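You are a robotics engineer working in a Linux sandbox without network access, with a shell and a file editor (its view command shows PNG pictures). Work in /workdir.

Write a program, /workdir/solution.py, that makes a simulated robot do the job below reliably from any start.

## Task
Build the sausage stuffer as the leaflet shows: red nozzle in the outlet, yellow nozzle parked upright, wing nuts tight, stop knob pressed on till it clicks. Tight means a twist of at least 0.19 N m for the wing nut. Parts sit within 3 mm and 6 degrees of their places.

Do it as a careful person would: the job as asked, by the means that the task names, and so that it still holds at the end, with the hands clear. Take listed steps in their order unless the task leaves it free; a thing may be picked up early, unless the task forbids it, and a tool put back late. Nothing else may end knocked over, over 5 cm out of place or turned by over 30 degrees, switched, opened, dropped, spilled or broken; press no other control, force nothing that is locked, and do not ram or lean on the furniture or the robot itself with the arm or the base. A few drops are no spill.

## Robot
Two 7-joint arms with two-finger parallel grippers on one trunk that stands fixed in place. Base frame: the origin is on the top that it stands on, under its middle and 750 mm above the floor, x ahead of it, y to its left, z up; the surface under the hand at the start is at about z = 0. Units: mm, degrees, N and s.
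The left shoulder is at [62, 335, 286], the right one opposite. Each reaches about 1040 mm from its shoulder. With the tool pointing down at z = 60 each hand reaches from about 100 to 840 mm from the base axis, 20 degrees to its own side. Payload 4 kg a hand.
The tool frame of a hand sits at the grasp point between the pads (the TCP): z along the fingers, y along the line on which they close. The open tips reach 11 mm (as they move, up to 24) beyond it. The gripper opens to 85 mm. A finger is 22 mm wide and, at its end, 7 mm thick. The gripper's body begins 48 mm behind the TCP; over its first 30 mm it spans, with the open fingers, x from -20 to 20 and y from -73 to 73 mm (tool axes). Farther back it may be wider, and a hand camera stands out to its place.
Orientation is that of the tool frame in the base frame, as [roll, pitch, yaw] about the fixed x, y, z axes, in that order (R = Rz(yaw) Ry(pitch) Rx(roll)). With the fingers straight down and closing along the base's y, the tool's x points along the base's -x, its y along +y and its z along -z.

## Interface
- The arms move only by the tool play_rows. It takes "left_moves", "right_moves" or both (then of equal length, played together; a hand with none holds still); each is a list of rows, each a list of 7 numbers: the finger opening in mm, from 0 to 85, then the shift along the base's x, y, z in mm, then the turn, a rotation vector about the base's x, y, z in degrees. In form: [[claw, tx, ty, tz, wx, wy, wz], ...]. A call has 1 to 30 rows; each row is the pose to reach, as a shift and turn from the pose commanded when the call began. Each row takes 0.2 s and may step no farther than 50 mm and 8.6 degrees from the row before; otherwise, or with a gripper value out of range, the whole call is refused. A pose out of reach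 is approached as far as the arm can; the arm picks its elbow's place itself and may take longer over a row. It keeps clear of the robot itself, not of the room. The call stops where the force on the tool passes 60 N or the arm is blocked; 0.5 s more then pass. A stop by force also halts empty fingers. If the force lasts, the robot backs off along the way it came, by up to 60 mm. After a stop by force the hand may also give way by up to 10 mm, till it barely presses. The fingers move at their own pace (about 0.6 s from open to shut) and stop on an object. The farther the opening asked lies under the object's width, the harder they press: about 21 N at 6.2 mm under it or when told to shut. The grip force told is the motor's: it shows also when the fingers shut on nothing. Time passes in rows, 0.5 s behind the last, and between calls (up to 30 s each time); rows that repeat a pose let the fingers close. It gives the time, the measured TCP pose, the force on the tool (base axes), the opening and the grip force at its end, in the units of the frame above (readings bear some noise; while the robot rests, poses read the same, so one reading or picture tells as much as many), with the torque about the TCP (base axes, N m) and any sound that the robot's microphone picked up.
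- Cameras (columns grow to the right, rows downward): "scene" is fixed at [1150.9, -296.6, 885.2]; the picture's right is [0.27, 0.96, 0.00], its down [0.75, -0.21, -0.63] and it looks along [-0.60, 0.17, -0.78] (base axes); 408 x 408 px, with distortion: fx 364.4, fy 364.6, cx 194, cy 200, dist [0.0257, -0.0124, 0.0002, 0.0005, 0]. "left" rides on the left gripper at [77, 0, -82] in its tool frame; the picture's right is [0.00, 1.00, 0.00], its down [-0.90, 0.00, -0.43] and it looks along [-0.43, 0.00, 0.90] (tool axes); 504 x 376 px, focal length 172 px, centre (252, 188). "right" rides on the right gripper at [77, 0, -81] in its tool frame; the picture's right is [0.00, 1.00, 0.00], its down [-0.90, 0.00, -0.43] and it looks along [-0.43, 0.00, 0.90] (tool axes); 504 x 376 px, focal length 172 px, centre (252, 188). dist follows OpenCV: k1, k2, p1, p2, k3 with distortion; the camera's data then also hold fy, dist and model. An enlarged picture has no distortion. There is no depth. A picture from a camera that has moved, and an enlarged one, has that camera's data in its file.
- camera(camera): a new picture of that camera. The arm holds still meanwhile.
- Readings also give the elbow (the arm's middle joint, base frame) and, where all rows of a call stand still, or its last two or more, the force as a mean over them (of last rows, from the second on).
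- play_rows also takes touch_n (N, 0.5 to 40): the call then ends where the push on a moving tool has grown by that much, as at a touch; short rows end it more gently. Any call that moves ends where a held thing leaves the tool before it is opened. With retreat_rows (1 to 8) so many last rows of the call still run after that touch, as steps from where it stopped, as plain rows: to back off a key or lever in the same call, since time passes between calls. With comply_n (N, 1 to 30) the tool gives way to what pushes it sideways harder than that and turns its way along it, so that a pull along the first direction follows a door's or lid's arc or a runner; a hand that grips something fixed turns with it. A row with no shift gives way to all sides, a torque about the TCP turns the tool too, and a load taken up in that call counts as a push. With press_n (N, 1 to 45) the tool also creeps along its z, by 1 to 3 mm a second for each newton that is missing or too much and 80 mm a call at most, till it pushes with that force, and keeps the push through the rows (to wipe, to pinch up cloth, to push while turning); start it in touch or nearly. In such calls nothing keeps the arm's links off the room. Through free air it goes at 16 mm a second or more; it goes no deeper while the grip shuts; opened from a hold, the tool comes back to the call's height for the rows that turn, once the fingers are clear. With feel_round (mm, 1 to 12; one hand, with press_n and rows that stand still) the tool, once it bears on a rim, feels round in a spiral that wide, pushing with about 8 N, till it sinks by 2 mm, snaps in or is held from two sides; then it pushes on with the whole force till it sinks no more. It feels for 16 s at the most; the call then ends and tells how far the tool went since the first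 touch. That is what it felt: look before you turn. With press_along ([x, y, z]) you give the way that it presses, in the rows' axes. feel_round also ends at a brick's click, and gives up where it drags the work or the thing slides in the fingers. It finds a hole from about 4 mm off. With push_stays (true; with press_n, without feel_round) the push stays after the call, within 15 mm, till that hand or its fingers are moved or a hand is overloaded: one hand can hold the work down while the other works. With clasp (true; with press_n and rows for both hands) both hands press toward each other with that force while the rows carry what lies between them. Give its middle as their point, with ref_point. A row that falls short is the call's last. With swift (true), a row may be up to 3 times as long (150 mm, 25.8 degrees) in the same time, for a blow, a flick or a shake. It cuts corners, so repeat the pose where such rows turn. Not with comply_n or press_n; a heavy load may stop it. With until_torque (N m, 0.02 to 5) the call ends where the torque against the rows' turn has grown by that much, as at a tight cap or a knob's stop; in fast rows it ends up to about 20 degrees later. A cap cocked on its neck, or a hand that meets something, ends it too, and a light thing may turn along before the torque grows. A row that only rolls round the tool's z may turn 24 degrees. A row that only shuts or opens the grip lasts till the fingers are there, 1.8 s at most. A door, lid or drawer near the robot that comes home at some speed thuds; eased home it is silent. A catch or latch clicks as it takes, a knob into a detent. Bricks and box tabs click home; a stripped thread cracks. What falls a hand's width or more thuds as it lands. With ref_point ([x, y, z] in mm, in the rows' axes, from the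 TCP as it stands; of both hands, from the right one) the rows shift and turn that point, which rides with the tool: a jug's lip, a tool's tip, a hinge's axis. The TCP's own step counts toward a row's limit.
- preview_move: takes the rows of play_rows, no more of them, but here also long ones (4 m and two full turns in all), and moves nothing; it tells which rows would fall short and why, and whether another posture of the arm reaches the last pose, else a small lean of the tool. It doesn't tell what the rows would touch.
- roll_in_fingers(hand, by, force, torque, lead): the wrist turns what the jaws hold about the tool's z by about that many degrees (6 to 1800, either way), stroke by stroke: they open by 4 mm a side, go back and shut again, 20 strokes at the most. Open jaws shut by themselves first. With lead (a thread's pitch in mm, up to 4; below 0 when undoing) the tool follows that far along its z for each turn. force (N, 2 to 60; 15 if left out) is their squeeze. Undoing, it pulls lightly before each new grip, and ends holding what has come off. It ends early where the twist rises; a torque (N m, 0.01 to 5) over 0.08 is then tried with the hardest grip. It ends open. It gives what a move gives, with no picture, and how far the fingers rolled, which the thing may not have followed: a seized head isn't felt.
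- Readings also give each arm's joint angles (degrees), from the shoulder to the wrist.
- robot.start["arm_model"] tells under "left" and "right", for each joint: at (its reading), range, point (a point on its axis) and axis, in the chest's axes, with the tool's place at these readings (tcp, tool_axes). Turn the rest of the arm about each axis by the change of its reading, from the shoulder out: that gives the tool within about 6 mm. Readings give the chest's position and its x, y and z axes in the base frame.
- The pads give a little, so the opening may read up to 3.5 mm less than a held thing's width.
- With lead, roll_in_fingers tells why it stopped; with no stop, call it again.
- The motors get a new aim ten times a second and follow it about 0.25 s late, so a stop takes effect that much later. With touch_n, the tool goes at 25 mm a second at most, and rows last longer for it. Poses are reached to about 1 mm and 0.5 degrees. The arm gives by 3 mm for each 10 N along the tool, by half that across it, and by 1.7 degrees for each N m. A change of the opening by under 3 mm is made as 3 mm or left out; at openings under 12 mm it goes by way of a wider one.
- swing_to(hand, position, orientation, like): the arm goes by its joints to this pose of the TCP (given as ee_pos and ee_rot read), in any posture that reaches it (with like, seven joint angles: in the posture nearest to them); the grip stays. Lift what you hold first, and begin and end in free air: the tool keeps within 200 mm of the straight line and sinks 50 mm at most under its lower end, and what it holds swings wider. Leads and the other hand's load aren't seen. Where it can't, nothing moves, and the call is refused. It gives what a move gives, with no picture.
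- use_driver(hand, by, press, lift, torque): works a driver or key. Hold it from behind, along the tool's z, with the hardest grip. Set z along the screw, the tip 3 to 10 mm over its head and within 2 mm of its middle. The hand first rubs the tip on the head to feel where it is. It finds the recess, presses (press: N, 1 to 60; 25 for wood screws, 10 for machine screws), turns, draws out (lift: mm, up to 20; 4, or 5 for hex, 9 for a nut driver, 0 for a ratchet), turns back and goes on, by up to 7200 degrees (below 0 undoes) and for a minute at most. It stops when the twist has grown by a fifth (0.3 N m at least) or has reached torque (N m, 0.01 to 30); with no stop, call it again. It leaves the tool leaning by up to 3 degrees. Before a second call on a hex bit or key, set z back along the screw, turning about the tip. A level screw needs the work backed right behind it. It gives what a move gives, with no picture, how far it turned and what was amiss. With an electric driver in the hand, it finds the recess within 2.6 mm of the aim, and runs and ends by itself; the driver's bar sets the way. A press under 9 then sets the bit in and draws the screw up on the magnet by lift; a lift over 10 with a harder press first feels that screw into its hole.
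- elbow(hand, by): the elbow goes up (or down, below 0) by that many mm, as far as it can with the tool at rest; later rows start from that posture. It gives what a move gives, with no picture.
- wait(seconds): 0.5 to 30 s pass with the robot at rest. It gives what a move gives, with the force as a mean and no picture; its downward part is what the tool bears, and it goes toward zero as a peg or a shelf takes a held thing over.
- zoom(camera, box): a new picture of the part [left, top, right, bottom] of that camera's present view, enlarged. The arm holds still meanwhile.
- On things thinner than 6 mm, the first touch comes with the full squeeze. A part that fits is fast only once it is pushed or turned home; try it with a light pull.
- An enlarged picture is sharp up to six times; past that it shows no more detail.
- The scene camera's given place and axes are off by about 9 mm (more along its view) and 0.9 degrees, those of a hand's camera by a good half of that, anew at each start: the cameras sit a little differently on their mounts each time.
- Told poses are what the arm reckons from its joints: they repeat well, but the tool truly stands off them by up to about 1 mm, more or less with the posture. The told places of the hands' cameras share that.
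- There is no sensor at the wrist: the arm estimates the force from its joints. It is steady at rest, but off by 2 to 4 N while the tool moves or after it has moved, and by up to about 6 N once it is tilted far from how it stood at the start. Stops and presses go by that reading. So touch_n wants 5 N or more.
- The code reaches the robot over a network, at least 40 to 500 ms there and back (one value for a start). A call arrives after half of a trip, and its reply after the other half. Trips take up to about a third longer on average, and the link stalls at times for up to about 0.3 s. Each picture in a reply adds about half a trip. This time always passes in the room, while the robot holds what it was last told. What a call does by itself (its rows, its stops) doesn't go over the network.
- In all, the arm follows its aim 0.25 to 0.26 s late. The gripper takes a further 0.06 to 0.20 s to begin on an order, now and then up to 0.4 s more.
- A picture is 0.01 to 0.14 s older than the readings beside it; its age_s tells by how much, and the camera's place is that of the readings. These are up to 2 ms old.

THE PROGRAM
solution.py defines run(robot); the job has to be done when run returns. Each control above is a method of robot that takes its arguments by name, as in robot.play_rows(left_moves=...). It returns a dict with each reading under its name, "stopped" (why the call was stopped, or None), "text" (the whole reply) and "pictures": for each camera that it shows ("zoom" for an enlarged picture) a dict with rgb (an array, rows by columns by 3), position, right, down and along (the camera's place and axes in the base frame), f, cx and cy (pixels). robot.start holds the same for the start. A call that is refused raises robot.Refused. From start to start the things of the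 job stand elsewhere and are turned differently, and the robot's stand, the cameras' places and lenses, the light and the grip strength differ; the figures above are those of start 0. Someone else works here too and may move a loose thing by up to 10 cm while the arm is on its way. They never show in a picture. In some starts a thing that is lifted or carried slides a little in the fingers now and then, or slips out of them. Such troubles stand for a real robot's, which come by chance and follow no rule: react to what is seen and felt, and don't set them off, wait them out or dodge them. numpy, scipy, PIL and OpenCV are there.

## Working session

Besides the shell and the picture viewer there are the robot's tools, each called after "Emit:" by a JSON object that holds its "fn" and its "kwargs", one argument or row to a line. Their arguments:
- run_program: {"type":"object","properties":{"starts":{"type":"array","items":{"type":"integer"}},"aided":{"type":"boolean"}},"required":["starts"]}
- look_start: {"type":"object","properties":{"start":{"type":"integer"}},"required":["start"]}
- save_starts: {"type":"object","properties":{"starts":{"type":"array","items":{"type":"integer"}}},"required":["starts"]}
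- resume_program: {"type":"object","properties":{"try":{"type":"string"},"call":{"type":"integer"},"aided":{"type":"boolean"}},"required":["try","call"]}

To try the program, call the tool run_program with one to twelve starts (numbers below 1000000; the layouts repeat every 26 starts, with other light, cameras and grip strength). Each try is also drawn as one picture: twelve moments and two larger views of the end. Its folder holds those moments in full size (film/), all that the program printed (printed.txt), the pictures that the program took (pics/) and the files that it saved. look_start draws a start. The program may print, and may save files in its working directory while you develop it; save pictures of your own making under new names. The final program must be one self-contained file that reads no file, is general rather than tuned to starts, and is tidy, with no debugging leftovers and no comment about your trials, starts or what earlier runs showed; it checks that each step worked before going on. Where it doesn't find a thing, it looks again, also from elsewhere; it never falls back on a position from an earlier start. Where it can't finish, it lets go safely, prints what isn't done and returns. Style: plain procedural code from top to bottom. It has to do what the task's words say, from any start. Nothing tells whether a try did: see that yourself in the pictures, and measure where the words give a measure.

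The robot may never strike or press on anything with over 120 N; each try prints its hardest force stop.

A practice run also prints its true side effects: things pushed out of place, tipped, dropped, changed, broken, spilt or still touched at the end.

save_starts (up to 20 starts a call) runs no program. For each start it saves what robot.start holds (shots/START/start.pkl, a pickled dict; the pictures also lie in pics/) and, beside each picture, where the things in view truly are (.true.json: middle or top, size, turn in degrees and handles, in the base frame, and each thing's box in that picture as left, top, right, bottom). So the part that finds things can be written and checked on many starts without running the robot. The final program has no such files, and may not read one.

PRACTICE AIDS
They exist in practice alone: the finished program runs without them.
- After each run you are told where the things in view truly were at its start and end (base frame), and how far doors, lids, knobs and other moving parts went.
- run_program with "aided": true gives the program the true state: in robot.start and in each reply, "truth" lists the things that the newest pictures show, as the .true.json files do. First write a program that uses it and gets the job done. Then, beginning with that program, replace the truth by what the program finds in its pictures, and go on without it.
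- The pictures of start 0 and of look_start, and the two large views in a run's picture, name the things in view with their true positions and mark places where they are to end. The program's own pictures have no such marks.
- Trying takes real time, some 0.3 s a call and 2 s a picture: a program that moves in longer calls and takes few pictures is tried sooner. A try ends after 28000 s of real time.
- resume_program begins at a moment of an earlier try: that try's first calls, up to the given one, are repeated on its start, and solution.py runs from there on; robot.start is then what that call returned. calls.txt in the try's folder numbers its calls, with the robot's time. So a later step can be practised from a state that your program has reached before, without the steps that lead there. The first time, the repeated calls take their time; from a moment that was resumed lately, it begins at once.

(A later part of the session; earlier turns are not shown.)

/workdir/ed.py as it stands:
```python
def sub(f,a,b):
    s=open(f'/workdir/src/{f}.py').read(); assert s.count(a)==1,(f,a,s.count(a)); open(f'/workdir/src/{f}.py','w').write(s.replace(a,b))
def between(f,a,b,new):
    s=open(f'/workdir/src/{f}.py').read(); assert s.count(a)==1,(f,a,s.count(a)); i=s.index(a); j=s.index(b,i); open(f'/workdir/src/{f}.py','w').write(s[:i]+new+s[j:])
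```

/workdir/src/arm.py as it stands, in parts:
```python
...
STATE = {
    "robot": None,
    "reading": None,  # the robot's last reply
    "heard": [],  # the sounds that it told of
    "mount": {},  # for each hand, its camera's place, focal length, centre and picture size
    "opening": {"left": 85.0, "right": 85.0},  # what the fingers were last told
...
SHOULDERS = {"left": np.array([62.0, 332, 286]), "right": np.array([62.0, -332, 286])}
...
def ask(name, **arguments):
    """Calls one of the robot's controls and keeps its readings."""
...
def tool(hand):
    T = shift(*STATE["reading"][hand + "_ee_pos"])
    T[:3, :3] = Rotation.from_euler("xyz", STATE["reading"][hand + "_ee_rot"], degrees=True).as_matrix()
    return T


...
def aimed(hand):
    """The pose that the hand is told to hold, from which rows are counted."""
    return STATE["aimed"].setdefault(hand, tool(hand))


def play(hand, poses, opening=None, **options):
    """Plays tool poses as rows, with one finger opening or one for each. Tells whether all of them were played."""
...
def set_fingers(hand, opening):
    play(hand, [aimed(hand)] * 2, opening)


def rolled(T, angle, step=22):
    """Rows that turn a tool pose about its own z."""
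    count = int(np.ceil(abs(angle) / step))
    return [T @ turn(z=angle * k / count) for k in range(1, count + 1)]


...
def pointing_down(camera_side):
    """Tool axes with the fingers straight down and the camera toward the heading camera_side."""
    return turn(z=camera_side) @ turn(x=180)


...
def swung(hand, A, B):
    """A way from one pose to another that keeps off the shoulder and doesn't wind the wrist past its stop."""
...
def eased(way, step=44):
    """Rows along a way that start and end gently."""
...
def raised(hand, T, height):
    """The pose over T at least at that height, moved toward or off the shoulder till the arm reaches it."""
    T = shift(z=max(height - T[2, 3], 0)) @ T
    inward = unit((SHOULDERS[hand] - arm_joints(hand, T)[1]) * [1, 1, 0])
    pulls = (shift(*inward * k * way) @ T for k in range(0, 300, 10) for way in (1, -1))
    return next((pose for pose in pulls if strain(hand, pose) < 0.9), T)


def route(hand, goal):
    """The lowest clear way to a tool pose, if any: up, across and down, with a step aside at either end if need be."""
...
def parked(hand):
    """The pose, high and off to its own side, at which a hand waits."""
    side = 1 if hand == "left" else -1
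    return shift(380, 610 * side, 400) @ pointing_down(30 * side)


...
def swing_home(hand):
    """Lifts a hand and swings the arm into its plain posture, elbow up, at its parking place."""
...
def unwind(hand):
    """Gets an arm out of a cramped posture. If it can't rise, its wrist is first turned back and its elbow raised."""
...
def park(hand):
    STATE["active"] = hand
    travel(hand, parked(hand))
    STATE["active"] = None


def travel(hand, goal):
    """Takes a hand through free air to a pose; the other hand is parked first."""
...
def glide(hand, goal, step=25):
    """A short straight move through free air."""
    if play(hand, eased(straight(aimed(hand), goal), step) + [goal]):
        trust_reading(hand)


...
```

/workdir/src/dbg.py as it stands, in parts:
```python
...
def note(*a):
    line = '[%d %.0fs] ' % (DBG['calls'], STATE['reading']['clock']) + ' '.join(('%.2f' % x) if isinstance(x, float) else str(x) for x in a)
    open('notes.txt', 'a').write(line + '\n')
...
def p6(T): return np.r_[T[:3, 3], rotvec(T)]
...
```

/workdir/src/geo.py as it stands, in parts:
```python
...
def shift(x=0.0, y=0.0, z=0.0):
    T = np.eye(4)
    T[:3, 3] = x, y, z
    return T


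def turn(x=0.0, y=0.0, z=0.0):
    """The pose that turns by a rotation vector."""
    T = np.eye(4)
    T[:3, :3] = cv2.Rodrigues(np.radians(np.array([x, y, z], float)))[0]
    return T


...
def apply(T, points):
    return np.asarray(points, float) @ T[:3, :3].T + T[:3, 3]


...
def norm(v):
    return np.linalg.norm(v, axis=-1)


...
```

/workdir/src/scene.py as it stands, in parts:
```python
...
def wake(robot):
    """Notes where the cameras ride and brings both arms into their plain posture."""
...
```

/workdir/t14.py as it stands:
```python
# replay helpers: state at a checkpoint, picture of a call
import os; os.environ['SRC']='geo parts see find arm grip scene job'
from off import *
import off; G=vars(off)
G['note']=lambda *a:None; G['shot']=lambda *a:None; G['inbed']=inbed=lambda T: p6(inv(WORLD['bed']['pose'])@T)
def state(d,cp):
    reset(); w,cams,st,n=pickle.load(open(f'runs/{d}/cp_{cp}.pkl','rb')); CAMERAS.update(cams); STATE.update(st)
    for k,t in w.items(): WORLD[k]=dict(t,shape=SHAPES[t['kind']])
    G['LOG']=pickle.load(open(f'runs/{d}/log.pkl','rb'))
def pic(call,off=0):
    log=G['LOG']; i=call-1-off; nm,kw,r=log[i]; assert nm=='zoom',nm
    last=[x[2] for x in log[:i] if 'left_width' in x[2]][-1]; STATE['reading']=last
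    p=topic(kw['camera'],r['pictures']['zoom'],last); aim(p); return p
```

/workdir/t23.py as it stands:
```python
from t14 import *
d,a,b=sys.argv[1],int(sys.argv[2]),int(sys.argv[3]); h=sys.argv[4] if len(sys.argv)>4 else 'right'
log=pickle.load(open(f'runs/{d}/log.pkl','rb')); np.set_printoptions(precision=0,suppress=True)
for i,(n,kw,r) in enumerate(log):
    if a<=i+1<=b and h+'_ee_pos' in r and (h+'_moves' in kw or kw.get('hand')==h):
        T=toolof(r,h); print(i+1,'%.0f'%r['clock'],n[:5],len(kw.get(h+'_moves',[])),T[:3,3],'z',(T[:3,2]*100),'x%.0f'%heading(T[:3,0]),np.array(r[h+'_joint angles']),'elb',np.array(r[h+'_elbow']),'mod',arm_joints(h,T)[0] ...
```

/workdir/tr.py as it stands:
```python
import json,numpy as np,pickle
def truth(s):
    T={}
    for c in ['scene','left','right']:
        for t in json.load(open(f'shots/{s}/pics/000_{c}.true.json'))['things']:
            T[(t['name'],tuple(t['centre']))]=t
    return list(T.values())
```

```bash
cd /workdir; python3 t23.py 036_start342 225 453 | awk 'NR<26 || NR%3==0' | cut -c1-175 | head -75
```

```text
226 420 play_ 5 [ 412. -109.  232.] z [  -1.   -0. -100.] x119 [-14.  50. -89.  96.  50.  85.  39.] elb [ 364. -419.  563.] mod [ 178. -259.  684.] 0.2 
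227 424 play_ 18 [ 413. -111.  231.] z [   1.    0. -100.] x-61 [   1.   25.  -43.   98.   19.   65. -111.] elb [ 231. -334.  670.] mod [ 175. -260.  685.] 0.2 
228 428 play_ 13 [ 413. -110.  248.] z [  -0.    1. -100.] x119 [-14.  51. -93.  95.  51.  89.  38.] elb [ 371. -422.  555.] mod [ 172. -263.  686.] 0.2 
230 431 play_ 5 [ 412. -109.  231.] z [   0.   -1. -100.] x119 [-14.  52. -92.  97.  52.  87.  37.] elb [ 374. -420.  551.] mod [ 176. -259.  684.] 0.2 
231 436 play_ 18 [ 413. -111.  230.] z [   0.    0. -100.] x-61 [  -1.   26.  -47.   97.   20.   66. -113.] elb [ 239. -341.  667.] mod [ 177. -260.  684.] 0.2 
232 440 play_ 13 [ 412. -109.  246.] z [   0.   -0. -100.] x119 [-13.  55. -97.  95.  54.  93.  34.] elb [ 388. -421.  533.] mod [ 171. -262.  686.] 0.2 
234 464 play_ 4 [ 412. -110.  289.] z [   0.   -0. -100.] x119 [-13.  51. -99.  90.  51.  98.  37.] elb [ 373. -417.  554.] mod [ 158. -270.  691.] 0.2 
235 470 play_ 28 [ 523. -196.  289.] z [-13.  22. -97.] x-60 [-22.  39. -57.  72.  17.  84. -90.] elb [ 301. -434.  615.] mod [ 260. -305.  656.] 0.2 
236 472 play_ 8 [ 523. -196.   89.] z [-13.  22. -97.] x-60 [-20.  52. -50.  90.  27.  57. -93.] elb [ 368. -452.  546.] mod [ 337. -295.  602.] 0.1 
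238 474 play_ 4 [ 521. -193.   72.] z [-13.  22. -97.] x-60 [-20.  54. -48.  91.  28.  55. -94.] elb [ 374. -449.  539.] mod [ 344. -292.  595.] 0.1 
239 477 play_ 9 [ 517. -185.   40.] z [-13.  22. -97.] x-60 [-18.  56. -46.  93.  29.  50. -95.] elb [ 388. -441.  525.] mod [ 359. -285.  580.] 0.1 
241 478 play_ 2 [ 517. -185.   40.] z [-13.  22. -97.] x-60 [-18.  56. -46.  93.  29.  50. -95.] elb [ 388. -441.  525.] mod [ 359. -285.  580.] 0.1 
242 480 play_ 6 [ 517. -185.   71.] z [-13.  22. -97.] x-60 [-19.  54. -48.  92.  28.  54. -95.] elb [ 375. -444.  540.] mod [ 343. -288.  596.] 0.1 
244 487 play_ 29 [566.  62.  69.] z [-13.  22. -97.] x-60 [  13.   65.  -46.   59.   29.   66. -108.] elb [ 433. -252.  465.] mod [ 366. -151.  514.] 0.2 
246 489 play_ 4 [566.  62.  52.] z [-13.  23. -97.] x-60 [  13.   67.  -46.   59.   29.   64. -108.] elb [ 437. -250.  456.] mod [ 371. -148.  505.] 0.2 
247 491 play_ 7 [566.  62.  40.] z [-14.  22. -97.] x-60 [  13.   68.  -45.   59.   29.   63. -108.] elb [ 439. -249.  450.] mod [ 375. -146.  497.] 0.2 
248 492 play_ 2 [566.  62.  39.] z [-14.  22. -97.] x-60 [  13.   68.  -45.   59.   29.   63. -108.] elb [ 439. -248.  449.] mod [ 375. -146.  497.] 0.2 
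249 494 play_ 6 [573.  52.  82.] z [-14.  22. -97.] x-60 [  12.   64.  -45.   57.   27.   68. -107.] elb [ 430. -256.  471.] mod [ 368. -158.  516.] 0.2 
250 497 play_ 6 [572.  51. 182.] z [-14.  22. -97.] x-60 [  14.   58.  -47.   50.   24.   80. -106.] elb [ 408. -253.  510.] mod [ 348. -169.  549.] 0.2 
251 503 play_ 28 [563.  66. 182.] z [  -0.    1. -100.] x120 [ 19.  65. -70.  47.  58.  93.  58.] elb [ 422. -215.  468.] mod [ 321. -127.  547.] 0.2 
252 505 play_ 6 [563.  66.  88.] z [  -0.    1. -100.] x120 [ 17.  71. -67.  55.  61.  83.  54.] elb [ 442. -223.  428.] mod [ 337. -115.  520.] 0.2 
254 507 play_ 4 [563.  68.  71.] z [  -0.    1. -100.] x120 [ 17.  72. -66.  56.  62.  82.  53.] elb [ 444. -222.  420.] mod [ 340. -112.  512.] 0.2 
255 509 play_ 9 [563.  68.  38.] z [  -1.   -0. -100.] x120 [ 17.  75. -66.  56.  64.  80.  52.] elb [ 450. -219.  400.] mod [ 347. -104.  495.] 0.2 
257 510 play_ 2 [563.  68.  38.] z [  -1.   -0. -100.] x120 [ 17.  75. -66.  56.  64.  80.  52.] elb [ 450. -220.  400.] mod [ 348. -105.  495.] 0.2 
258 512 play_ 2 [563.  68.  38.] z [  -1.   -0. -100.] x120 [ 17.  75. -66.  56.  64.  80.  52.] elb [ 450. -220.  400.] mod [ 348. -105.  495.] 0.2 
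260 518 play_ 15 [506. -17. 266.] z [  -0.   -0. -100.] x126 [  6.  53. -77.  65.  52.  95.  57.] elb [ 393. -308.  542.] mod [ 254. -195.  634.] 0.2 
267 522 play_ 2 [506. -16. 244.] z [   0.    1. -100.] x126 [  5.  54. -76.  68.  52.  92.  56.] elb [ 398. -313.  536.] mod [ 257. -194.  632.] 0.2 
271 534 play_ 13 [505. -15. 251.] z [   0.   -0. -100.] x126 [  5.  54. -76.  67.  52.  93.  57.] elb [ 395. -309.  539.] mod [ 256. -193.  633.] 0.2 
275 547 play_ 13 [506. -17. 250.] z [  -0.   -0. -100.] x126 [  6.  52. -73.  67.  49.  91.  58.] elb [ 389. -308.  548.] mod [ 257. -193.  632.] 0.2 
279 557 play_ 13 [507. -16. 252.] z [  -0.    0. -100.] x125 [  6.  52. -72.  67.  48.  91.  59.] elb [ 385. -308.  552.] mod [ 257. -194.  633.] 0.2 
283 568 play_ 13 [506. -16. 252.] z [   0.   -0. -100.] x124 [  6.  51. -71.  67.  48.  90.  58.] elb [ 383. -306.  555.] mod [ 256. -194.  633.] 0.2 
287 577 play_ 13 [506. -16. 251.] z [   0.   -0. -100.] x122 [  6.  51. -70.  67.  47.  90.  56.] elb [ 382. -304.  555.] mod [ 256. -193.  632.] 0.2 
291 587 play_ 13 [505. -17. 250.] z [   0.   -0. -100.] x122 [  6.  51. -70.  68.  47.  90.  56.] elb [ 382. -306.  556.] mod [ 256. -194.  633.] 0.2 
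295 597 play_ 13 [506. -16. 250.] z [  -0.   -0. -100.] x122 [  6.  51. -70.  67.  47.  90.  56.] elb [ 383. -304.  555.] mod [ 258. -193.  632.] 0.2 
299 607 play_ 13 [506. -16. 249.] z [  -0.    0. -100.] x121 [  6.  51. -69.  67.  46.  89.  55.] elb [ 382. -306.  556.] mod [ 258. -193.  632.] 0.2 
303 616 play_ 13 [506. -17. 249.] z [  -0.   -0. -100.] x120 [  6.  51. -69.  67.  46.  89.  55.] elb [ 381. -305.  557.] mod [ 257. -194.  632.] 0.2 
307 626 play_ 13 [506. -16. 248.] z [   0.    0. -100.] x119 [  6.  50. -69.  68.  46.  89.  54.] elb [ 380. -306.  558.] mod [ 257. -194.  633.] 0.2 
311 638 play_ 13 [506. -16. 247.] z [   1.    0. -100.] x119 [  6.  51. -69.  68.  46.  89.  52.] elb [ 381. -306.  558.] mod [ 256. -194.  633.] 0.2 
315 651 play_ 13 [505. -15. 246.] z [   0.   -1. -100.] x119 [  6.  53. -73.  68.  50.  91.  51.] elb [ 390. -306.  546.] mod [ 257. -192.  632.] 0.2 
320 659 play_ 5 [ 413. -110.  230.] z [   0.   -0. -100.] x119 [-14.  43. -81.  97.  44.  79.  45.] elb [ 333. -409.  596.] mod [ 176. -259.  684.] 0.2 
324 670 play_ 20 [506. -16. 260.] z [   0.   -0. -100.] x123 [  5.  55. -80.  66.  54.  96.  53.] elb [ 400. -310.  533.] mod [ 254. -195.  634.] 0.2 
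328 677 play_ 30 [506. -16. 230.] z [  -0.   -0. -100.] x81 [  5.  53. -72.  69.  50.  89.  13.] elb [ 393. -308.  543.] mod [ 261. -190.  629.] 0.1 stopped in row 8 (right h
332 685 play_ 5 [ 412. -110.  247.] z [  -0.    0. -100.] x66 [-14.  41. -80.  95.  40.  80.  -5.] elb [ 319. -405.  609.] mod [ 172. -263.  686.] 0.1 
336 691 play_ 5 [ 412. -110.  247.] z [  -0.    0. -100.] x56 [-14.  45. -85.  95.  45.  83. -19.] elb [ 339. -414.  590.] mod [ 171. -263.  686.] 0.1 
341 702 play_ 9 [337.  38.  45.] z [   1.   -0. -100.] x108 [ 14.  68. -74. 102.  70.  71.  -2.] elb [ 437. -243.  452.] mod [ 224. -113.  607.] 0.1 
345 707 play_ 7 [336.  38.  74.] z [  -0.    0. -100.] x108 [ 14.  66. -77. 100.  67.  74.   0.] elb [ 432. -250.  466.] mod [ 214. -127.  621.] 0.1 
351 716 play_ 2 [458. -63. 297.] z [   1.   -0. -100.] x30 [ -3.  42. -75.  76.  41.  90. -37.] elb [ 336. -354.  602.] mod [ 202. -236.  671.] 0.0 
357 721 play_ 9 [458. -62. 280.] z [   1.   -1. -100.] x30 [ -2.  43. -73.  78.  41.  88. -37.] elb [ 341. -352.  599.] mod [ 206. -233.  669.] 0.0 
360 728 play_ 2 [459. -62. 279.] z [   0.   -1. -100.] x30 [ -2.  43. -73.  78.  41.  88. -37.] elb [ 342. -352.  597.] mod [ 208. -232.  668.] 0.0 
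365 737 play_ 3 [730. -89.  77.] z [   1.    2. -100.] x-45 [ 11.  75. -47.  27.  44.  85. -76.] elb [ 458. -260.  402.] mod [ 433. -200.  433.] 0.8 
369 742 play_ 2 [731. -88.  44.] z [   2.    2. -100.] x-46 [ 11.  76. -46.  30.  44.  81. -77.] elb [ 462. -262.  389.] mod [ 437. -198.  421.] 0.7 
374 749 play_ 5 [ 524. -143.  233.] z [ 36.  36. -86.] x-45 [-36.  33. -71. 111.  39.  32. -97.] elb [ 234. -470.  643.] mod [ 170. -308.  692.] 0.1 
379 757 play_ 2 [ 496. -115.  232.] z [ 36.  37. -86.] x-45 [ -33.   29.  -70.  115.   40.   28. -103.] elb [ 222. -448.  656.] mod [ 152. -303.  696.] 0.2 
384 763 play_ 2 [ 533. -138.  272.] z [  -0.    0. -100.] x-45 [ -8.  42. -62.  73.  36.  85. -94.] elb [ 332. -379.  603.] mod [ 251. -255.  654.] 0.2 
387 770 play_ 4 [ 533. -138.  243.] z [  -0.    0. -100.] x-45 [ -9.  43. -60.  76.  36.  81. -95.] elb [ 337. -381.  598.] mod [ 257. -253.  650.] 0.2 
391 777 play_ 4 [ 533. -138.  327.] z [  -0.    0. -100.] x-45 [ -7.  40. -62.  64.  34.  94. -92.] elb [ 322. -369.  613.] mod [ 244. -257.  658.] 0.2 
395 788 play_ 4 [333. 282.  83.] z [   0.   -0. -100.] x135 [ 48.  76. -72.  44.  67.  88.  45.] elb [336. -32. 396.] mod [212.   7. 485.] 0.3 
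399 794 play_ 6 [334. 281.  81.] z [   1.   -0. -100.] x135 [ 48.  76. -72.  45.  68.  88.  44.] elb [337. -32. 394.] mod [211.   8. 485.] 0.3 
405 805 play_ 18 [374.  23.  66.] z [  -0.    0. -100.] x135 [ 10.  68. -77.  98.  69.  75.  32.] elb [ 444. -275.  449.] mod [ 238. -133.  612.] 0.2 
409 812 play_ 10 [494. 142. 136.] z [ 16. -16. -97.] x135 [ 34.  70. -69.  49.  72.  96.  56.] elb [ 390. -118.  439.] mod [267. -52. 524.] 0.2 
414 817 play_ 2 [499. 138.  87.] z [ 17. -18. -97.] x135 [ 34.  73. -67.  52.  74.  93.  54.] elb [ 398. -115.  415.] mod [274. -42. 505.] 0.2 
417 824 play_ 12 [392.   5. 166.] z [ 18. -18. -97.] x134 [ 16.  56. -77.  92.  64.  91.  33.] elb [ 396. -241.  524.] mod [ 189. -150.  644.] 0.2 
424 828 play_ 2 [391.   5. 144.] z [ 18. -18. -97.] x135 [ 17.  58. -75.  93.  66.  88.  32.] elb [ 401. -238.  515.] mod [ 194. -142.  637.] 0.2 
429 836 play_ 2 [391.   5. 100.] z [ 19. -17. -97.] x135 [ 17.  62. -73.  96.  70.  84.  29.] elb [ 413. -231.  492.] mod [ 207. -124.  622.] 0.2 
434 844 play_ 4 [230. 257. 160.] z [  -1.    0. -100.] x76 [ 51.  62. -66.  59.  54.  86. -26.] elb [302. -49. 486.] mod [149. -30. 566.] 0.0 
438 849 play_ 2 [229. 257. 127.] z [  -0.    0. -100.] x76 [ 50.  65. -66.  62.  56.  83. -28.] elb [309. -45. 471.] mod [150. -22. 557.] 0.0 
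443 858 play_ 5 [450.  30. 161.] z [  -0.    0. -100.] x90 [  9.  60. -76.  80.  57.  83.   7.] elb [ 417. -282.  503.] mod [ 249. -159.  621.] 0.1 
449 865 play_ 11 [451.  31. 141.] z [  -0.   -1. -100.] x90 [ 10.  61. -74.  80.  58.  81.   7.] elb [ 421. -277.  495.] mod [ 256. -151.  613.] 0.1 
453 874 play_ 26 [ 380. -611.  399.] z [   0.    0. -100.] x-30 [-83.  34. -83.  70.  35. 102. -20.] elb [  78. -562.  637.] mod [ 144. -404.  692.] 0.1 
```

```bash
cd /workdir; cat build.py; grep -n "def clearances" -A32 src/arm.py; grep -n "^def follow" -A75 src/arm.py
```

```text
# python3 build.py "geo parts ..." [checkpoint.pkl ...]
import sys,base64,zlib,pickle,os
s=''.join(open(f'/workdir/src/{f}.py').read() for f in sys.argv[1].split())
blobs={}
for f in sys.argv[2:]:
    raw=open(f,'rb').read(); n=pickle.loads(raw)[3]
    t=[float(l.split()[1]) for l in open(os.path.dirname(f)+'/calls.txt') if l.split()[0]==str(n)][0]
    blobs[t]=base64.b64encode(zlib.compress(raw)).decode(); print(f,'resume call',n,t)
if 'dbg' in sys.argv[1]: s+='\nBLOB=%r\n'%blobs
if 'dbg' not in sys.argv[1]: s=''.join(l for l in s.splitlines(True) if not l.rstrip().endswith('# dev'))
compile(s,'solution.py','exec'); open('/workdir/solution.py','w').write(s)
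156:def clearances(hand, poses, opening, skip=(), carried=None):
157-    """How far the hand, its forearm and what it carries stay from each thing, at these tool poses."""
158-    points = hand_points(round(opening))
159-    if carried:
160-        points = np.vstack([points, np.insert(apply(carried["pose"], skin(carried["kind"], 6)[0]), 3, 0, axis=1)])
161-    cloud = [np.column_stack([apply(T, points[:, :3]), points[:, 3]]) for T in poses]
162-    cloud += [np.insert(np.linspace(*arm_joints(hand, T)[:2], 8), 3, 65, axis=1) for T in poses]
163-    cloud = np.concatenate(cloud)
164-    places, room = cloud[:, :3], cloud[:, 3]
165-    reach = room + 25
166-    found = [(places[:, 2] - room).min() + GRAZE, 25.0]
167-    low = places[:, 2] - reach < 280
168-    near = (norm(places[:, :2] - [40, 0]) < 450) & (places[:, 0] - reach < 115)
169-    if near.any():
170-        found[1] = (distance(TRUNK, places[near]) - room[near]).min()
171-    places, room, reach = places[low], room[low], reach[low]
172-    for thing in WORLD.values():
173-        if not thing["hand"] and not any(thing is other for other in skip):
174-            ends = corners(thing["shape"], thing["pose"])
175-            near = places[:, 2] - reach < ends[:, 2].max()
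176-            near[near] = (np.abs(places[near, :2] - (ends.max(0) + ends.min(0))[:2] / 2) - reach[near, None]
177-                          < np.ptp(ends, axis=0)[:2] / 2).all(1)
178-            if near.any():
179-                gaps = distance(thing["shape"], apply(inv(thing["pose"]), places[near])) - room[near]
180-                found.append(gaps.min() + GRAZE * (thing["kind"] == "board"))
181-    return np.minimum(found, 25)
182-
183-
184-# ---------------------------------------------------------------- paths
185-
186-def straight(A, B):
187-    """The straight way from one pose to another, as a function of the share gone."""
188-    spin = rotvec(B @ inv(A))
285:def follow(hand, ways):
286-    """Takes a hand along some ways through free air."""
287-    if not ways:
288-        raise Trouble(f"the {hand} hand has no clear way")
289-    legs = [eased(way, 34 if load(hand) else 44) for way in ways]
290-    whole = sum(legs, [])
291-    for rows in [whole] if len(whole) < 30 else legs:
292-        if rows and not play(hand, rows + rows[-1:]):
293-            break
294-    if STATE["reading"]["stopped"]:
295-        raise Trouble(f"the {hand} hand was stopped on its way: {STATE['reading']['stopped']}")
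296-    trust_reading(hand)
297-
298-
299-def parked(hand):
300-    """The pose, high and off to its own side, at which a hand waits."""
301-    side = 1 if hand == "left" else -1
302-    return shift(380, 610 * side, 400) @ pointing_down(30 * side)
303-
304-
305-def awkward(hand):
306-    """Whether an arm has drifted far from its plain posture."""
307-    joints = STATE["reading"][hand + "_joint angles"]
308-    return abs(joints[0]) > 130 or joints[1] < -15 or abs(joints[2]) > 100 or abs(joints[6]) > 172
309-
310-
311-def swing_home(hand):
312-    """Lifts a hand and swings the arm into its plain posture, elbow up, at its parking place."""
313-    glide(hand, raised(hand, aimed(hand), 400), 40)
314-    T = parked(hand)
315-    ask("swing_to", hand=hand, position=T[:3, 3].tolist(), like=[0, 15, 0, 80, 0, 85, 0],
316-        orientation=Rotation.from_matrix(T[:3, :3]).as_euler("xyz", degrees=True).tolist())
317-    STATE["aimed"][hand] = tool(hand)
318-
319-
320-def unwind(hand):
321-    """Gets an arm out of a cramped posture. If it can't rise, its wrist is first turned back and its elbow raised."""
322-    for stuck in (False, True):
323-        if stuck and tool(hand)[2, 3] < 340:
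324-            wound = STATE["reading"][hand + "_joint angles"][6] * (1 if hand == "left" else -1)
325-            play(hand, rolled(aimed(hand), -wound / 3, 7))
326-            ask("elbow", hand=hand, by=200)
327-        if tool(hand)[2, 3] < 340:
328-            follow(hand, route(hand, raised(hand, aimed(hand), 400)))
329-    swing_home(hand)
330-
331-
332-def park(hand):
333-    STATE["active"] = hand
334-    travel(hand, parked(hand))
335-    STATE["active"] = None
336-
337-
338-def travel(hand, goal):
339-    """Takes a hand through free air to a pose; the other hand is parked first."""
340-    if STATE["active"] not in (None, hand):
341-        park(STATE["active"])
342-    STATE["active"] = hand
343-    for attempt in range(4):
344-        if attempt == 2 or (attempt == 0 and awkward(hand)):
345-            unwind(hand)
346-        follow(hand, route(hand, goal) or route(hand, parked(hand)))
347-        if norm((tool(hand) - goal)[:3, 3]) < 4 and norm(rotvec(tool(hand) @ inv(goal))) < 2:
348-            return
349-    raise Trouble(f"the {hand} hand fell short of its aim")
350-
351-
352-def glide(hand, goal, step=25):
353-    """A short straight move through free air."""
354-    if play(hand, eased(straight(aimed(hand), goal), step) + [goal]):
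355-        trust_reading(hand)
356-
357-
358-def creep(hand, goal, step, push):
359-    """A slow straight move that ends early where the force on the tool grows by push. Tells whether it arrived."""
360-    for _ in range(4):
```

```bash
cd /workdir; cp -r src src_036; python3 - <<'E'
from ed import *
sub('arm','''    """How far the hand, its forearm and what it carries stay from each thing, at these tool poses."""''','''    """How far the hand, its arm and what it carries stay from each thing, at these tool poses."""''')
sub('arm','''    cloud = [np.column_stack([apply(T, points[:, :3]), points[:, 3]]) for T in poses]
    cloud += [np.insert(np.linspace(*arm_joints(hand, T)[:2], 8), 3, 65, axis=1) for T in poses]
    cloud = np.concatenate(cloud)
''','''    cloud = [np.column_stack([apply(T, points[:, :3]), points[:, 3]]) for T in poses]
    for elbow, wrist, _ in (arm_joints(hand, T) for T in poses):
        bones = np.vstack([np.linspace(SHOULDERS[hand], elbow, 9)[3:], np.linspace(elbow, wrist, 8)])
        cloud.append(np.insert(bones, 3, 65, axis=1))
    cloud = np.concatenate(cloud)
''')
sub('arm','''    near = (norm(places[:, :2] - [40, 0]) < 450) & (places[:, 0] - reach < 115)
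''','''    near = (norm(places[:, :2] - [40, 0]) < 450) & (places[:, 0] - reach < 115)
    near &= (room < 65) | (norm(places - SHOULDERS[hand]) > 280)
''')
sub('arm','''def follow(hand, ways):
    """Takes a hand along some ways through free air."""''','''def raise_elbow(hand):
    """The elbow drifts aside and down as the wrist turns; this brings it back up, where the paths expect it."""
    if norm(STATE["reading"][hand + "_elbow"] - arm_joints(hand, tool(hand))[0]) > 80:
        a = np.array(STATE["reading"][hand + "_elbow"]), STATE["reading"]["clock"], tool(hand)  # dev
        ask("elbow", hand=hand, by=250)
        note('elbow', hand, a[0], np.array(STATE["reading"][hand + "_elbow"]), arm_joints(hand, tool(hand))[0], STATE["reading"]["clock"] - a[1], (tool(hand) - a[2])[:3, 3], np.array(STATE["reading"][hand + "_joint angles"]).round())  # dev


def follow(hand, ways):
    """Takes a hand along some ways through free air."""''')
sub('arm','''    for rows in [whole] if len(whole) < 30 else legs:
        if rows and not play(hand, rows + rows[-1:]):
            break
''','''    for rows in filter(None, [whole] if len(whole) < 23 else legs):
        raise_elbow(hand)
        if not play(hand, rows + rows[-1:]):
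            break
''')
between('arm','def unwind(hand):','def park(hand):','''def unwind(hand):
    """Gets an arm out of a cramped posture, as far as that can be done.

    If it can't rise, its wrist is first turned back; if it can't swing from where it is, it is led aside first."""
    for stuck in (False, True):
        if stuck and tool(hand)[2, 3] < 340:
            wound = STATE["reading"][hand + "_joint angles"][6] * (1 if hand == "left" else -1)
            play(hand, rolled(aimed(hand), -wound / 3, 7))
        if tool(hand)[2, 3] < 340:
            follow(hand, route(hand, raised(hand, aimed(hand), 400)))
    if not swing_home(hand):
        follow(hand, route(hand, parked(hand)))
        swing_home(hand)


''')
between('arm','def swing_home(hand):','def unwind(hand):','''def swing_home(hand):
    """Lifts a hand and swings the arm into its plain posture at its parking place. Tells whether it found a way."""
    glide(hand, raised(hand, aimed(hand), 400), 40)
    T = parked(hand)
    try:
        ask("swing_to", hand=hand, position=T[:3, 3].tolist(), like=[0, 15, 0, 80, 0, 85, 0],
            orientation=Rotation.from_matrix(T[:3, :3]).as_euler("xyz", degrees=True).tolist())
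    except Trouble:
        note('swing refused', hand)  # dev
        return False
    STATE["aimed"][hand] = tool(hand)
    return True


''')
sub('arm','''    STATE["active"] = hand
    for attempt in range(4):''','''    STATE["active"] = hand
    raise_elbow(hand)
    for attempt in range(4):''')
E
grep -n "def swing_home" -B3 -A45 src/arm.py | head -80; grep -n "def wake" -A12 src/scene.py
cat > src/tst.py <<'E'

def explore(): pass
def run(robot):
    global inbed; inbed = lambda T: p6(T)
    wake(robot)
    def show(l):
        r = STATE['reading']; note(l, tool('right')[:3, 3].round(), np.array(r['right_joint angles']).round(), np.array(r['right_elbow']).round(), arm_joints('right', tool('right'))[0].round(), r['clock'])
    try:
        T = shift(412, -110, 340) @ pointing_down(120)
        travel('right', T); show('over')
        for k in range(3):
            play('right', rolled(aimed('right'), 180, 10)); play('right', rolled(aimed('right'), -180)); show('rolled')
        raise_elbow('right'); show('raised'); set_fingers('right', 85); show('still')
        travel('right', shift(610, -85, 330) @ pointing_down(-60)); show('a')
        travel('right', shift(560, 60, 330) @ pointing_down(120)); show('b')
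        ask('elbow', hand='right', by=-100); show('down')
        raise_elbow('right'); show('raised')
        park('right'); show('parked')
        keep = raise_elbow
        ask('elbow', hand='right', by=-15); show('down')
        globals()['raise_elbow'] = lambda hand: None
        G = shift(321, 340, 330) @ turn(x=10, y=-11) @ pointing_down(135)
        play('right', eased(swung('right', aimed('right'), G))); show('far')
        globals()['raise_elbow'] = keep
        travel('right', shift(400, 0, 330) @ pointing_down(60)); show('c')
        park('right'); show('parked')
        travel('right', G); show('far2')
        park('right'); show('parked')
    except Exception: note(traceback.format_exc())
E
python3 build.py "geo parts see find arm grip scene job dbg tst"
```

```text
320-    return abs(joints[0]) > 130 or joints[1] < -15 or abs(joints[2]) > 100 or abs(joints[6]) > 172
321-
322-
323:def swing_home(hand):
324-    """Lifts a hand and swings the arm into its plain posture at its parking place. Tells whether it found a way."""
325-    glide(hand, raised(hand, aimed(hand), 400), 40)
326-    T = parked(hand)
327-    try:
328-        ask("swing_to", hand=hand, position=T[:3, 3].tolist(), like=[0, 15, 0, 80, 0, 85, 0],
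329-            orientation=Rotation.from_matrix(T[:3, :3]).as_euler("xyz", degrees=True).tolist())
330-    except Trouble:
331-        note('swing refused', hand)  # dev
332-        return False
333-    STATE["aimed"][hand] = tool(hand)
334-    return True
335-
336-
337-def unwind(hand):
338-    """Gets an arm out of a cramped posture, as far as that can be done.
339-
340-    If it can't rise, its wrist is first turned back; if it can't swing from where it is, it is led aside first."""
341-    for stuck in (False, True):
342-        if stuck and tool(hand)[2, 3] < 340:
343-            wound = STATE["reading"][hand + "_joint angles"][6] * (1 if hand == "left" else -1)
344-            play(hand, rolled(aimed(hand), -wound / 3, 7))
345-        if tool(hand)[2, 3] < 340:
346-            follow(hand, route(hand, raised(hand, aimed(hand), 400)))
347-    if not swing_home(hand):
348-        follow(hand, route(hand, parked(hand)))
349-        swing_home(hand)
350-
351-
352-def park(hand):
353-    STATE["active"] = hand
354-    travel(hand, parked(hand))
355-    STATE["active"] = None
356-
357-
358-def travel(hand, goal):
359-    """Takes a hand through free air to a pose; the other hand is parked first."""
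360-    if STATE["active"] not in (None, hand):
361-        park(STATE["active"])
362-    STATE["active"] = hand
363-    raise_elbow(hand)
364-    for attempt in range(4):
365-        if attempt == 2 or (attempt == 0 and awkward(hand)):
366-            unwind(hand)
367-        follow(hand, route(hand, goal) or route(hand, parked(hand)))
368-        if norm((tool(hand) - goal)[:3, 3]) < 4 and norm(rotvec(tool(hand) @ inv(goal))) < 2:
15:def wake(robot):
16-    """Notes where the cameras ride and brings both arms into their plain posture."""
17-    STATE["robot"], STATE["reading"] = robot, robot.start
18-    for hand in HANDS:
19-        CAMERAS[hand] = dict(shape=[], pose=np.eye(4))
20-        pic = as_picture(hand, robot.start["pictures"][hand])
21-        STATE["mount"][hand] = inv(tool(hand)) @ pic["told"], pic["f"], pic["centre"], np.array(pic["rgb"].shape[1::-1])
22-    for hand in HANDS:
23-        swing_home(hand)
24-
25-
26-def over(hand, point, height, side):
27-    """A tool pose whose camera, on the side given as a heading, looks down on a point from about that height."""
```

Emit:
{"fn": "run_program", "kwargs": {
  "starts": [404],
  "aided": true
}}

```text
start 404: the program ran to its end; ended at 101 s after 24 calls; force stops 0; side effects: none; picture: runs/038_start404/film.png
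truly, at the start (base frame, mm): barrel gasket middle [755.0, -224.0, 23.0], turned 135.0 degrees; stuffer barrel middle [594.0, -114.0, 72.0], turned -28.0 degrees; stuffer piston middle [661.0, -300.0, 104.0], turned 135.0 degrees; gear head middle [128.0, 172.0, 38.0], turned 41.0 degrees; thick washer middle [668.0, 39.0, 22.0], turned 135.0 degrees; thick washer middle [629.0, 78.0, 22.0], turned 135.0 degrees; stuffer crank middle [732.0, -66.0, 25.0], turned 135.0 degrees; wide nozzle middle [338.0, 348.0, 34.0], turned 169.0 degrees; thin nozzle middle [477.0, 312.0, 58.0], turned 55.0 degrees; nozzle fork middle [503.0, 204.0, 47.0], turned 135.0 degrees; wing nut middle [629.0, 4.0, 23.0], turned 88.0 degrees; wing nut middle [298.0, 148.0, 23.0], turned 3.0 degrees; stop knob middle [606.0, 188.0, 14.0], turned -140.0 degrees; sausage stuffer leaflet middle [454.0, -331.0, 133.0], turned 140.0 degrees; stuffer bed middle [445.0, 22.0, 113.0], turned 135.0 degrees; stuffer board middle [484.0, 46.0, 16.0], turned 135.0 degrees
truly, at the end (base frame, mm): barrel gasket middle [755.0, -224.0, 23.0], turned 135.0 degrees; stuffer barrel middle [594.0, -114.0, 72.0], turned -28.0 degrees; stuffer piston middle [661.0, -300.0, 104.0], turned 135.0 degrees; gear head middle [128.0, 172.0, 38.0], turned 41.0 degrees; thick washer middle [668.0, 39.0, 22.0], turned 135.0 degrees; thick washer middle [629.0, 78.0, 22.0], turned 135.0 degrees; stuffer crank middle [732.0, -66.0, 25.0], turned 135.0 degrees; wide nozzle middle [338.0, 348.0, 34.0], turned 169.0 degrees; thin nozzle middle [477.0, 312.0, 58.0], turned 55.0 degrees; nozzle fork middle [503.0, 204.0, 47.0], turned 135.0 degrees; wing nut middle [629.0, 4.0, 23.0], turned 88.0 degrees; wing nut middle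 [298.0, 148.0, 23.0], turned 3.0 degrees; stop knob middle [606.0, 188.0, 14.0], turned -140.0 degrees; sausage stuffer leaflet middle [454.0, -331.0, 133.0], turned 140.0 degrees
```

```bash
cd /workdir; cat runs/038_start404/notes.txt | cut -c1-260
```

```text
[5 23s] over [ 412. -110.  340.] [ 16.  16. -22.  83.   6.  82.  82.] [ 169. -305.  691.] [ 149. -276.  694.] 23.40
[7 31s] rolled [ 413. -110.  340.] [-14.  35. -83.  82.  35.  92.  54.] [ 288. -400.  633.] [ 149. -277.  694.] 30.90
[9 39s] rolled [ 412. -110.  340.] [-14.  36. -85.  82.  36.  93.  53.] [ 294. -401.  629.] [ 148. -277.  694.] 38.70
[11 46s] rolled [ 412. -110.  340.] [-15.  38. -88.  82.  38.  94.  51.] [ 305. -406.  620.] [ 149. -277.  694.] 46.40
[12 49s] elbow right hand out of reach, approached as far as the arm can: row 1
[12 49s] elbow right [ 304.8 -406.1  619.9] [ 192.1 -331.8  684.8] [ 149.4  -276.95  693.92] 2.30 [0.1 0.2 0.1] [  2.  19. -42.  83.  12.  83.  76.]
[12 49s] raised [ 412. -110.  340.] [  2.  19. -42.  83.  12.  83.  76.] [ 192. -332.  685.] [ 149. -277.  694.] 48.70
[13 50s] still [ 412. -110.  340.] [  2.  19. -42.  83.  12.  83.  76.] [ 192. -332.  685.] [ 149. -277.  694.] 49.70
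[14 56s] a [610. -85. 330.] [ 25.  44.   2.  37.  -1.  99. -84.] [ 327. -214.  589.] [ 327. -212.  590.] 55.90
[15 62s] b [560.  60. 330.] [ 35.  54. -22.  18.  19. 109.  78.] [ 342. -142.  535.] [ 325. -124.  540.] 62.20
[16 65s] elbow right hand out of reach, approached as far as the arm can: row 1
[16 65s] down [560.  60. 329.] [ 30.  61. -83.  17.  74. 116.  70.] [ 379. -154.  497.] [ 326. -125.  540.] 65.00
[16 65s] raised [560.  60. 329.] [ 30.  61. -83.  17.  74. 116.  70.] [ 379. -154.  497.] [ 326. -125.  540.] 65.00
[17 70s] parked [ 380. -610.  400.] [-82.  31. -76.  70.  30. 100. -16.] [  79. -538.  651.] [ 144. -404.  693.] 70.50
[18 72s] down [ 380. -610.  400.] [-83.  34. -83.  70.  35. 102. -20.] [  77. -561.  638.] [ 143. -403.  693.] 71.60
[19 78s] far [322. 340. 331.] [ 70.  62. -56.   5.  62. 103.  63.] [193.  13. 490.] [177.  22. 483.] 78.30
[20 82s] c [400.  -0. 329.] [ 10.  36. -65.  73.  32.  91. -10.] [ 298. -298.  632.] [ 177. -219.  675.] 82.50
[21 84s] elbow right hand out of reach, approached as far as the arm can: row 1
[21 84s] elbow right [ 298.1 -298.   632. ] [ 228.  -263.1  666.1] [ 176.47 -219.49  674.99] 1.90 [0.1 0.1 1.1] [ 24.  26. -33.  73.  14.  85.   4.]
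[22 88s] parked [ 380. -610.  400.] [-35.  15.   9.  71.  -2.  94.  14.] [ 149. -399.  691.] [ 144. -404.  692.] 88.50
[23 95s] far2 [321. 340. 330.] [ 71.  62. -36.   3.  43. 103.  64.] [186.  16. 489.] [177.  22. 482.] 94.90
[24 101s] parked [ 380. -610.  400.] [-37.  15.   7.  72.  -2.  93.  13.] [ 146. -401.  691.] [ 144. -404.  692.] 100.90
```

```bash
cd /workdir && ls && wc -l src/*.py && cat sim.py && cat dry.sh
```

```text
an.py
bedP.pkl
bedP2.pkl
body.py
build.py
cal009.pkl
dry.sh
ed.py
fl.py
kin0.py
lib0.py
lint.py
m2.py
m3.py
m_bed.py
m_fin.py
m_parts.py
mfit.py
mont.py
mrun.py
nt.sh
off.py
pics
q.py
q2.py
replay.py
runs
shots
sim.py
solution.py
src
src_019
src_023
src_031
src_032
src_036
src_pre
start0
t.py
t10.py
t11.py
t12.py
t13.py
t14.py
t15.py
t16.py
t17.py
t18.py
t19.py
t2.py
t20.py
t21.py
t22.py
t23.py
t24.py
t3.py
t4.py
t5.py
t6.py
t7.py
t8.py
t9.py
tr.py
why.py
   387 src/arm.py
    60 src/dbg.py
    80 src/ex0.py
   186 src/ex1.py
   158 src/ex2.py
    18 src/ex3.py
    11 src/ex4.py
   280 src/find.py
   276 src/geo.py
   179 src/grip.py
    39 src/inj.py
   623 src/job.py
   141 src/parts.py
   311 src/scene.py
   227 src/see.py
     3 src/stop.py
    29 src/tst.py
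  3008 total
# dry run of the control flow and the planner with a perfect robot and perfect sight
import os,sys; os.environ['SRC']='geo parts see find arm grip scene job'
from off import *
import off
from tr import truth
G=vars(off); VERB=int(os.environ.get('V',0))
G['note']=lambda *a: VERB and print('   ',*[('%.2f'%x) if isinstance(x,float) else x for x in a]); G['shot']=lambda *a: None
G['force']=lambda h: np.zeros(3)
G['inbed']=lambda T: p6(inv(WORLD['bed']['pose'])@T)
class Fake:
    class Refused(Exception): pass
    def __init__(s,start): s.start=start; s.T={h:toolof(start,h) for h in HANDS}; s.w={h:85.0 for h in HANDS}; s.clock=0; s.span=0; s.calls=0
    def reply(s,stopped=None,text=''):
        r=dict(text=text,stopped=stopped,clock=s.clock); s.calls+=1
        for h in HANDS:
            r[h+'_ee_pos']=s.T[h][:3,3].tolist(); r[h+'_ee_rot']=Rotation.from_matrix(s.T[h][:3,:3]).as_euler('xyz',degrees=True).tolist()
            r[h+'_width']=s.w[h]; r[h+'_wrist_force']=[0,0,0]; r[h+'_torque']=[0,0,0]; r[h+'_joint angles']=[0,20,0,90,0,90,0]
        return r
    def wait(s,seconds): s.clock+=seconds; return s.reply()
    def zoom(s,camera,box): s.clock+=1; return dict(text='',stopped=None,pictures=dict(zoom=s.start['pictures'][camera]))
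    def swing_to(s,hand,position,orientation,like):
        T=shift(*position); T[:3,:3]=Rotation.from_euler('xyz',orientation,degrees=True).as_matrix(); s.T[hand]=T; s.clock+=5; return s.reply()
    def play_rows(s,**kw):
        h='left' if 'left_moves' in kw else 'right'; rows=kw[h+'_moves']; A=s.T[h]; prev=A; assert 1<=len(rows)<=30
        s.clock+=1
        for i,r in enumerate(rows):
            T=shift(*r[1:4])@about(A[:3,3],turn(*r[4:]))@A; d=rotvec(inv(prev)@T); m=norm((T-prev)[:3,3]); s.clock+=.2
            assert m<=50 and (norm(d)<=8.6 or (norm(d)<=24 and norm(d[:2])<.01 and m<.01)),(m,d)
            if strain(h,T)>1.1 and s.clock>15: print('   STRAIN',h,strain(h,T),p6(T))
            assert 0<=r[0]<=85
            prev=s.T[h]=T; s.w[h]=r[0] if r[0]>0 else s.span
            if 'until_torque' in kw and depth_of(s.nut)<0.2 and i>=1: return s.reply('torque')
            if kw.get('touch_n',0)>20 and i>=1: return s.reply('touch','heard: snap')
        return s.reply()
def odd(t):
    k=KIND[t['name']]; tilt=t.get('tilt',0)
    if k in('nut','knob','barrel') and tilt>8:
        R={'nut':turn(x=tilt) if tilt<70 else LYING@turn(z=22),'knob':LYING,'barrel':turn(x=tilt)}[k]
        if tilt>70: t=dict(t,yaw=heading(WORLD['bed']['pose'][:3,1]*np.sign(apply(inv(WORLD['bed']['pose']),t['centre'])[1])))
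        return resting(k,turn(z=t['yaw'])@R,t['centre'],floor_under(np.array(t['centre'])))
    return truepose(t)
def seed(s):
    n={}; TR=sorted(truth(s),key=lambda t:t['name'] not in('stuffer bed','stuffer board'))
    for t in TR:
        k=KIND[t['name']]; n[k]=n.get(k,0)+1
        WORLD[k+(' %d'%n[k] if k in('nut','washer') else '')]=new_thing(k,odd(t))
        if 'bed' in WORLD and 'board' in WORLD and 'holders' not in WORLD:
            B=WORLD['bed']['pose']; B[2,3]=12; WORLD['bed']['seat']=np.eye(4); WORLD['board']['pose']=B.copy(); WORLD['holders']=new_thing('holders',B.copy())
def stub_way(name,pics): WORLD[name]['pose']=spun_like(seat_of(name),WORLD[name]['pose'][:3,0]) if name!='crank' else seat_of(name); return 1.0
G.update(in_view=lambda *a:1000,settle=lambda *a:1.0,settle_held=lambda *a:1.0,fit=lambda *a:None,match=lambda *a:1.0,narrow_down=lambda *a:None,fit_on_way=stub_way)
_take,_stroke,_tamp=take,stroke,tamp
def take2(name,plan):
    STATE['robot'].span=17 if name in NUTS and plan['grip']['span']>30 else plan['grip']['span']; T=plan['pick']@plan['grip']['pose']
    G.setdefault('SUM',[]).append('%s%s:%.1f/%d'%(name[:2],plan['hand'][0].upper(),plan['cost'],angle_between(T[:3,2],-Z))); return _take(name,plan)
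def stroke2(name,step): STATE['robot'].nut=name; STATE['robot'].span=18; return _stroke(name,step)
G.update(take=take2,stroke=stroke2)
def closer(n):
    t=WORLD[n]; k=t['kind']; tilt=angle_between(t['pose'][:3,2],Z); G['SUM'].append('closer%.0f'%tilt); t['doubtful']=False; p=middle(t)
    if k in SMALL and not 89<tilt<91: t['pose']=resting(k,turn(z=heading(t['pose'][:3,1])) if tilt<36 else turn(z=heading(-t['pose'][:3,2]))@LYING@turn(z=22),p,floor_under(p))
    return True
G['look_closer']=closer
def dry(s,change=None):
    reset(); STATE.update({'last seen':{}},opening={h:85.0 for h in HANDS},aimed={},active=None); G['SUM']=[]
    robot=Fake(pickle.load(open(f'/workdir/shots/{s}/start.pkl','rb'))); G['explore']=lambda: (seed(s),change and change()) and None; t=time.time()
    def nosearch(name): raise SystemExit('search for '+name)
    G['look_for']=nosearch
    try: run(robot)
    except SystemExit as e: print(e)
    print(s,'clock %.0f calls %d cpu %.0f'%(robot.clock,robot.calls,time.time()-t),' '.join(G['SUM']),flush=True)
if __name__=='__main__':
    for s in map(int,sys.argv[1:]): dry(s)
#!/bin/bash
export OMP_NUM_THREADS=1 OPENBLAS_NUM_THREADS=1; cd /workdir
a=("$@"); [ $# = 0 ] && a=($(seq 0 25)); n=$(( (${#a[@]}+1)/2 ))
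python3 sim.py "${a[@]:0:n}" > /tmp/d1.txt 2>&1 & python3 sim.py "${a[@]:n}" > /tmp/d2.txt 2>&1; wait
cat /tmp/d1.txt /tmp/d2.txt | uniq | cut -c1-230
```

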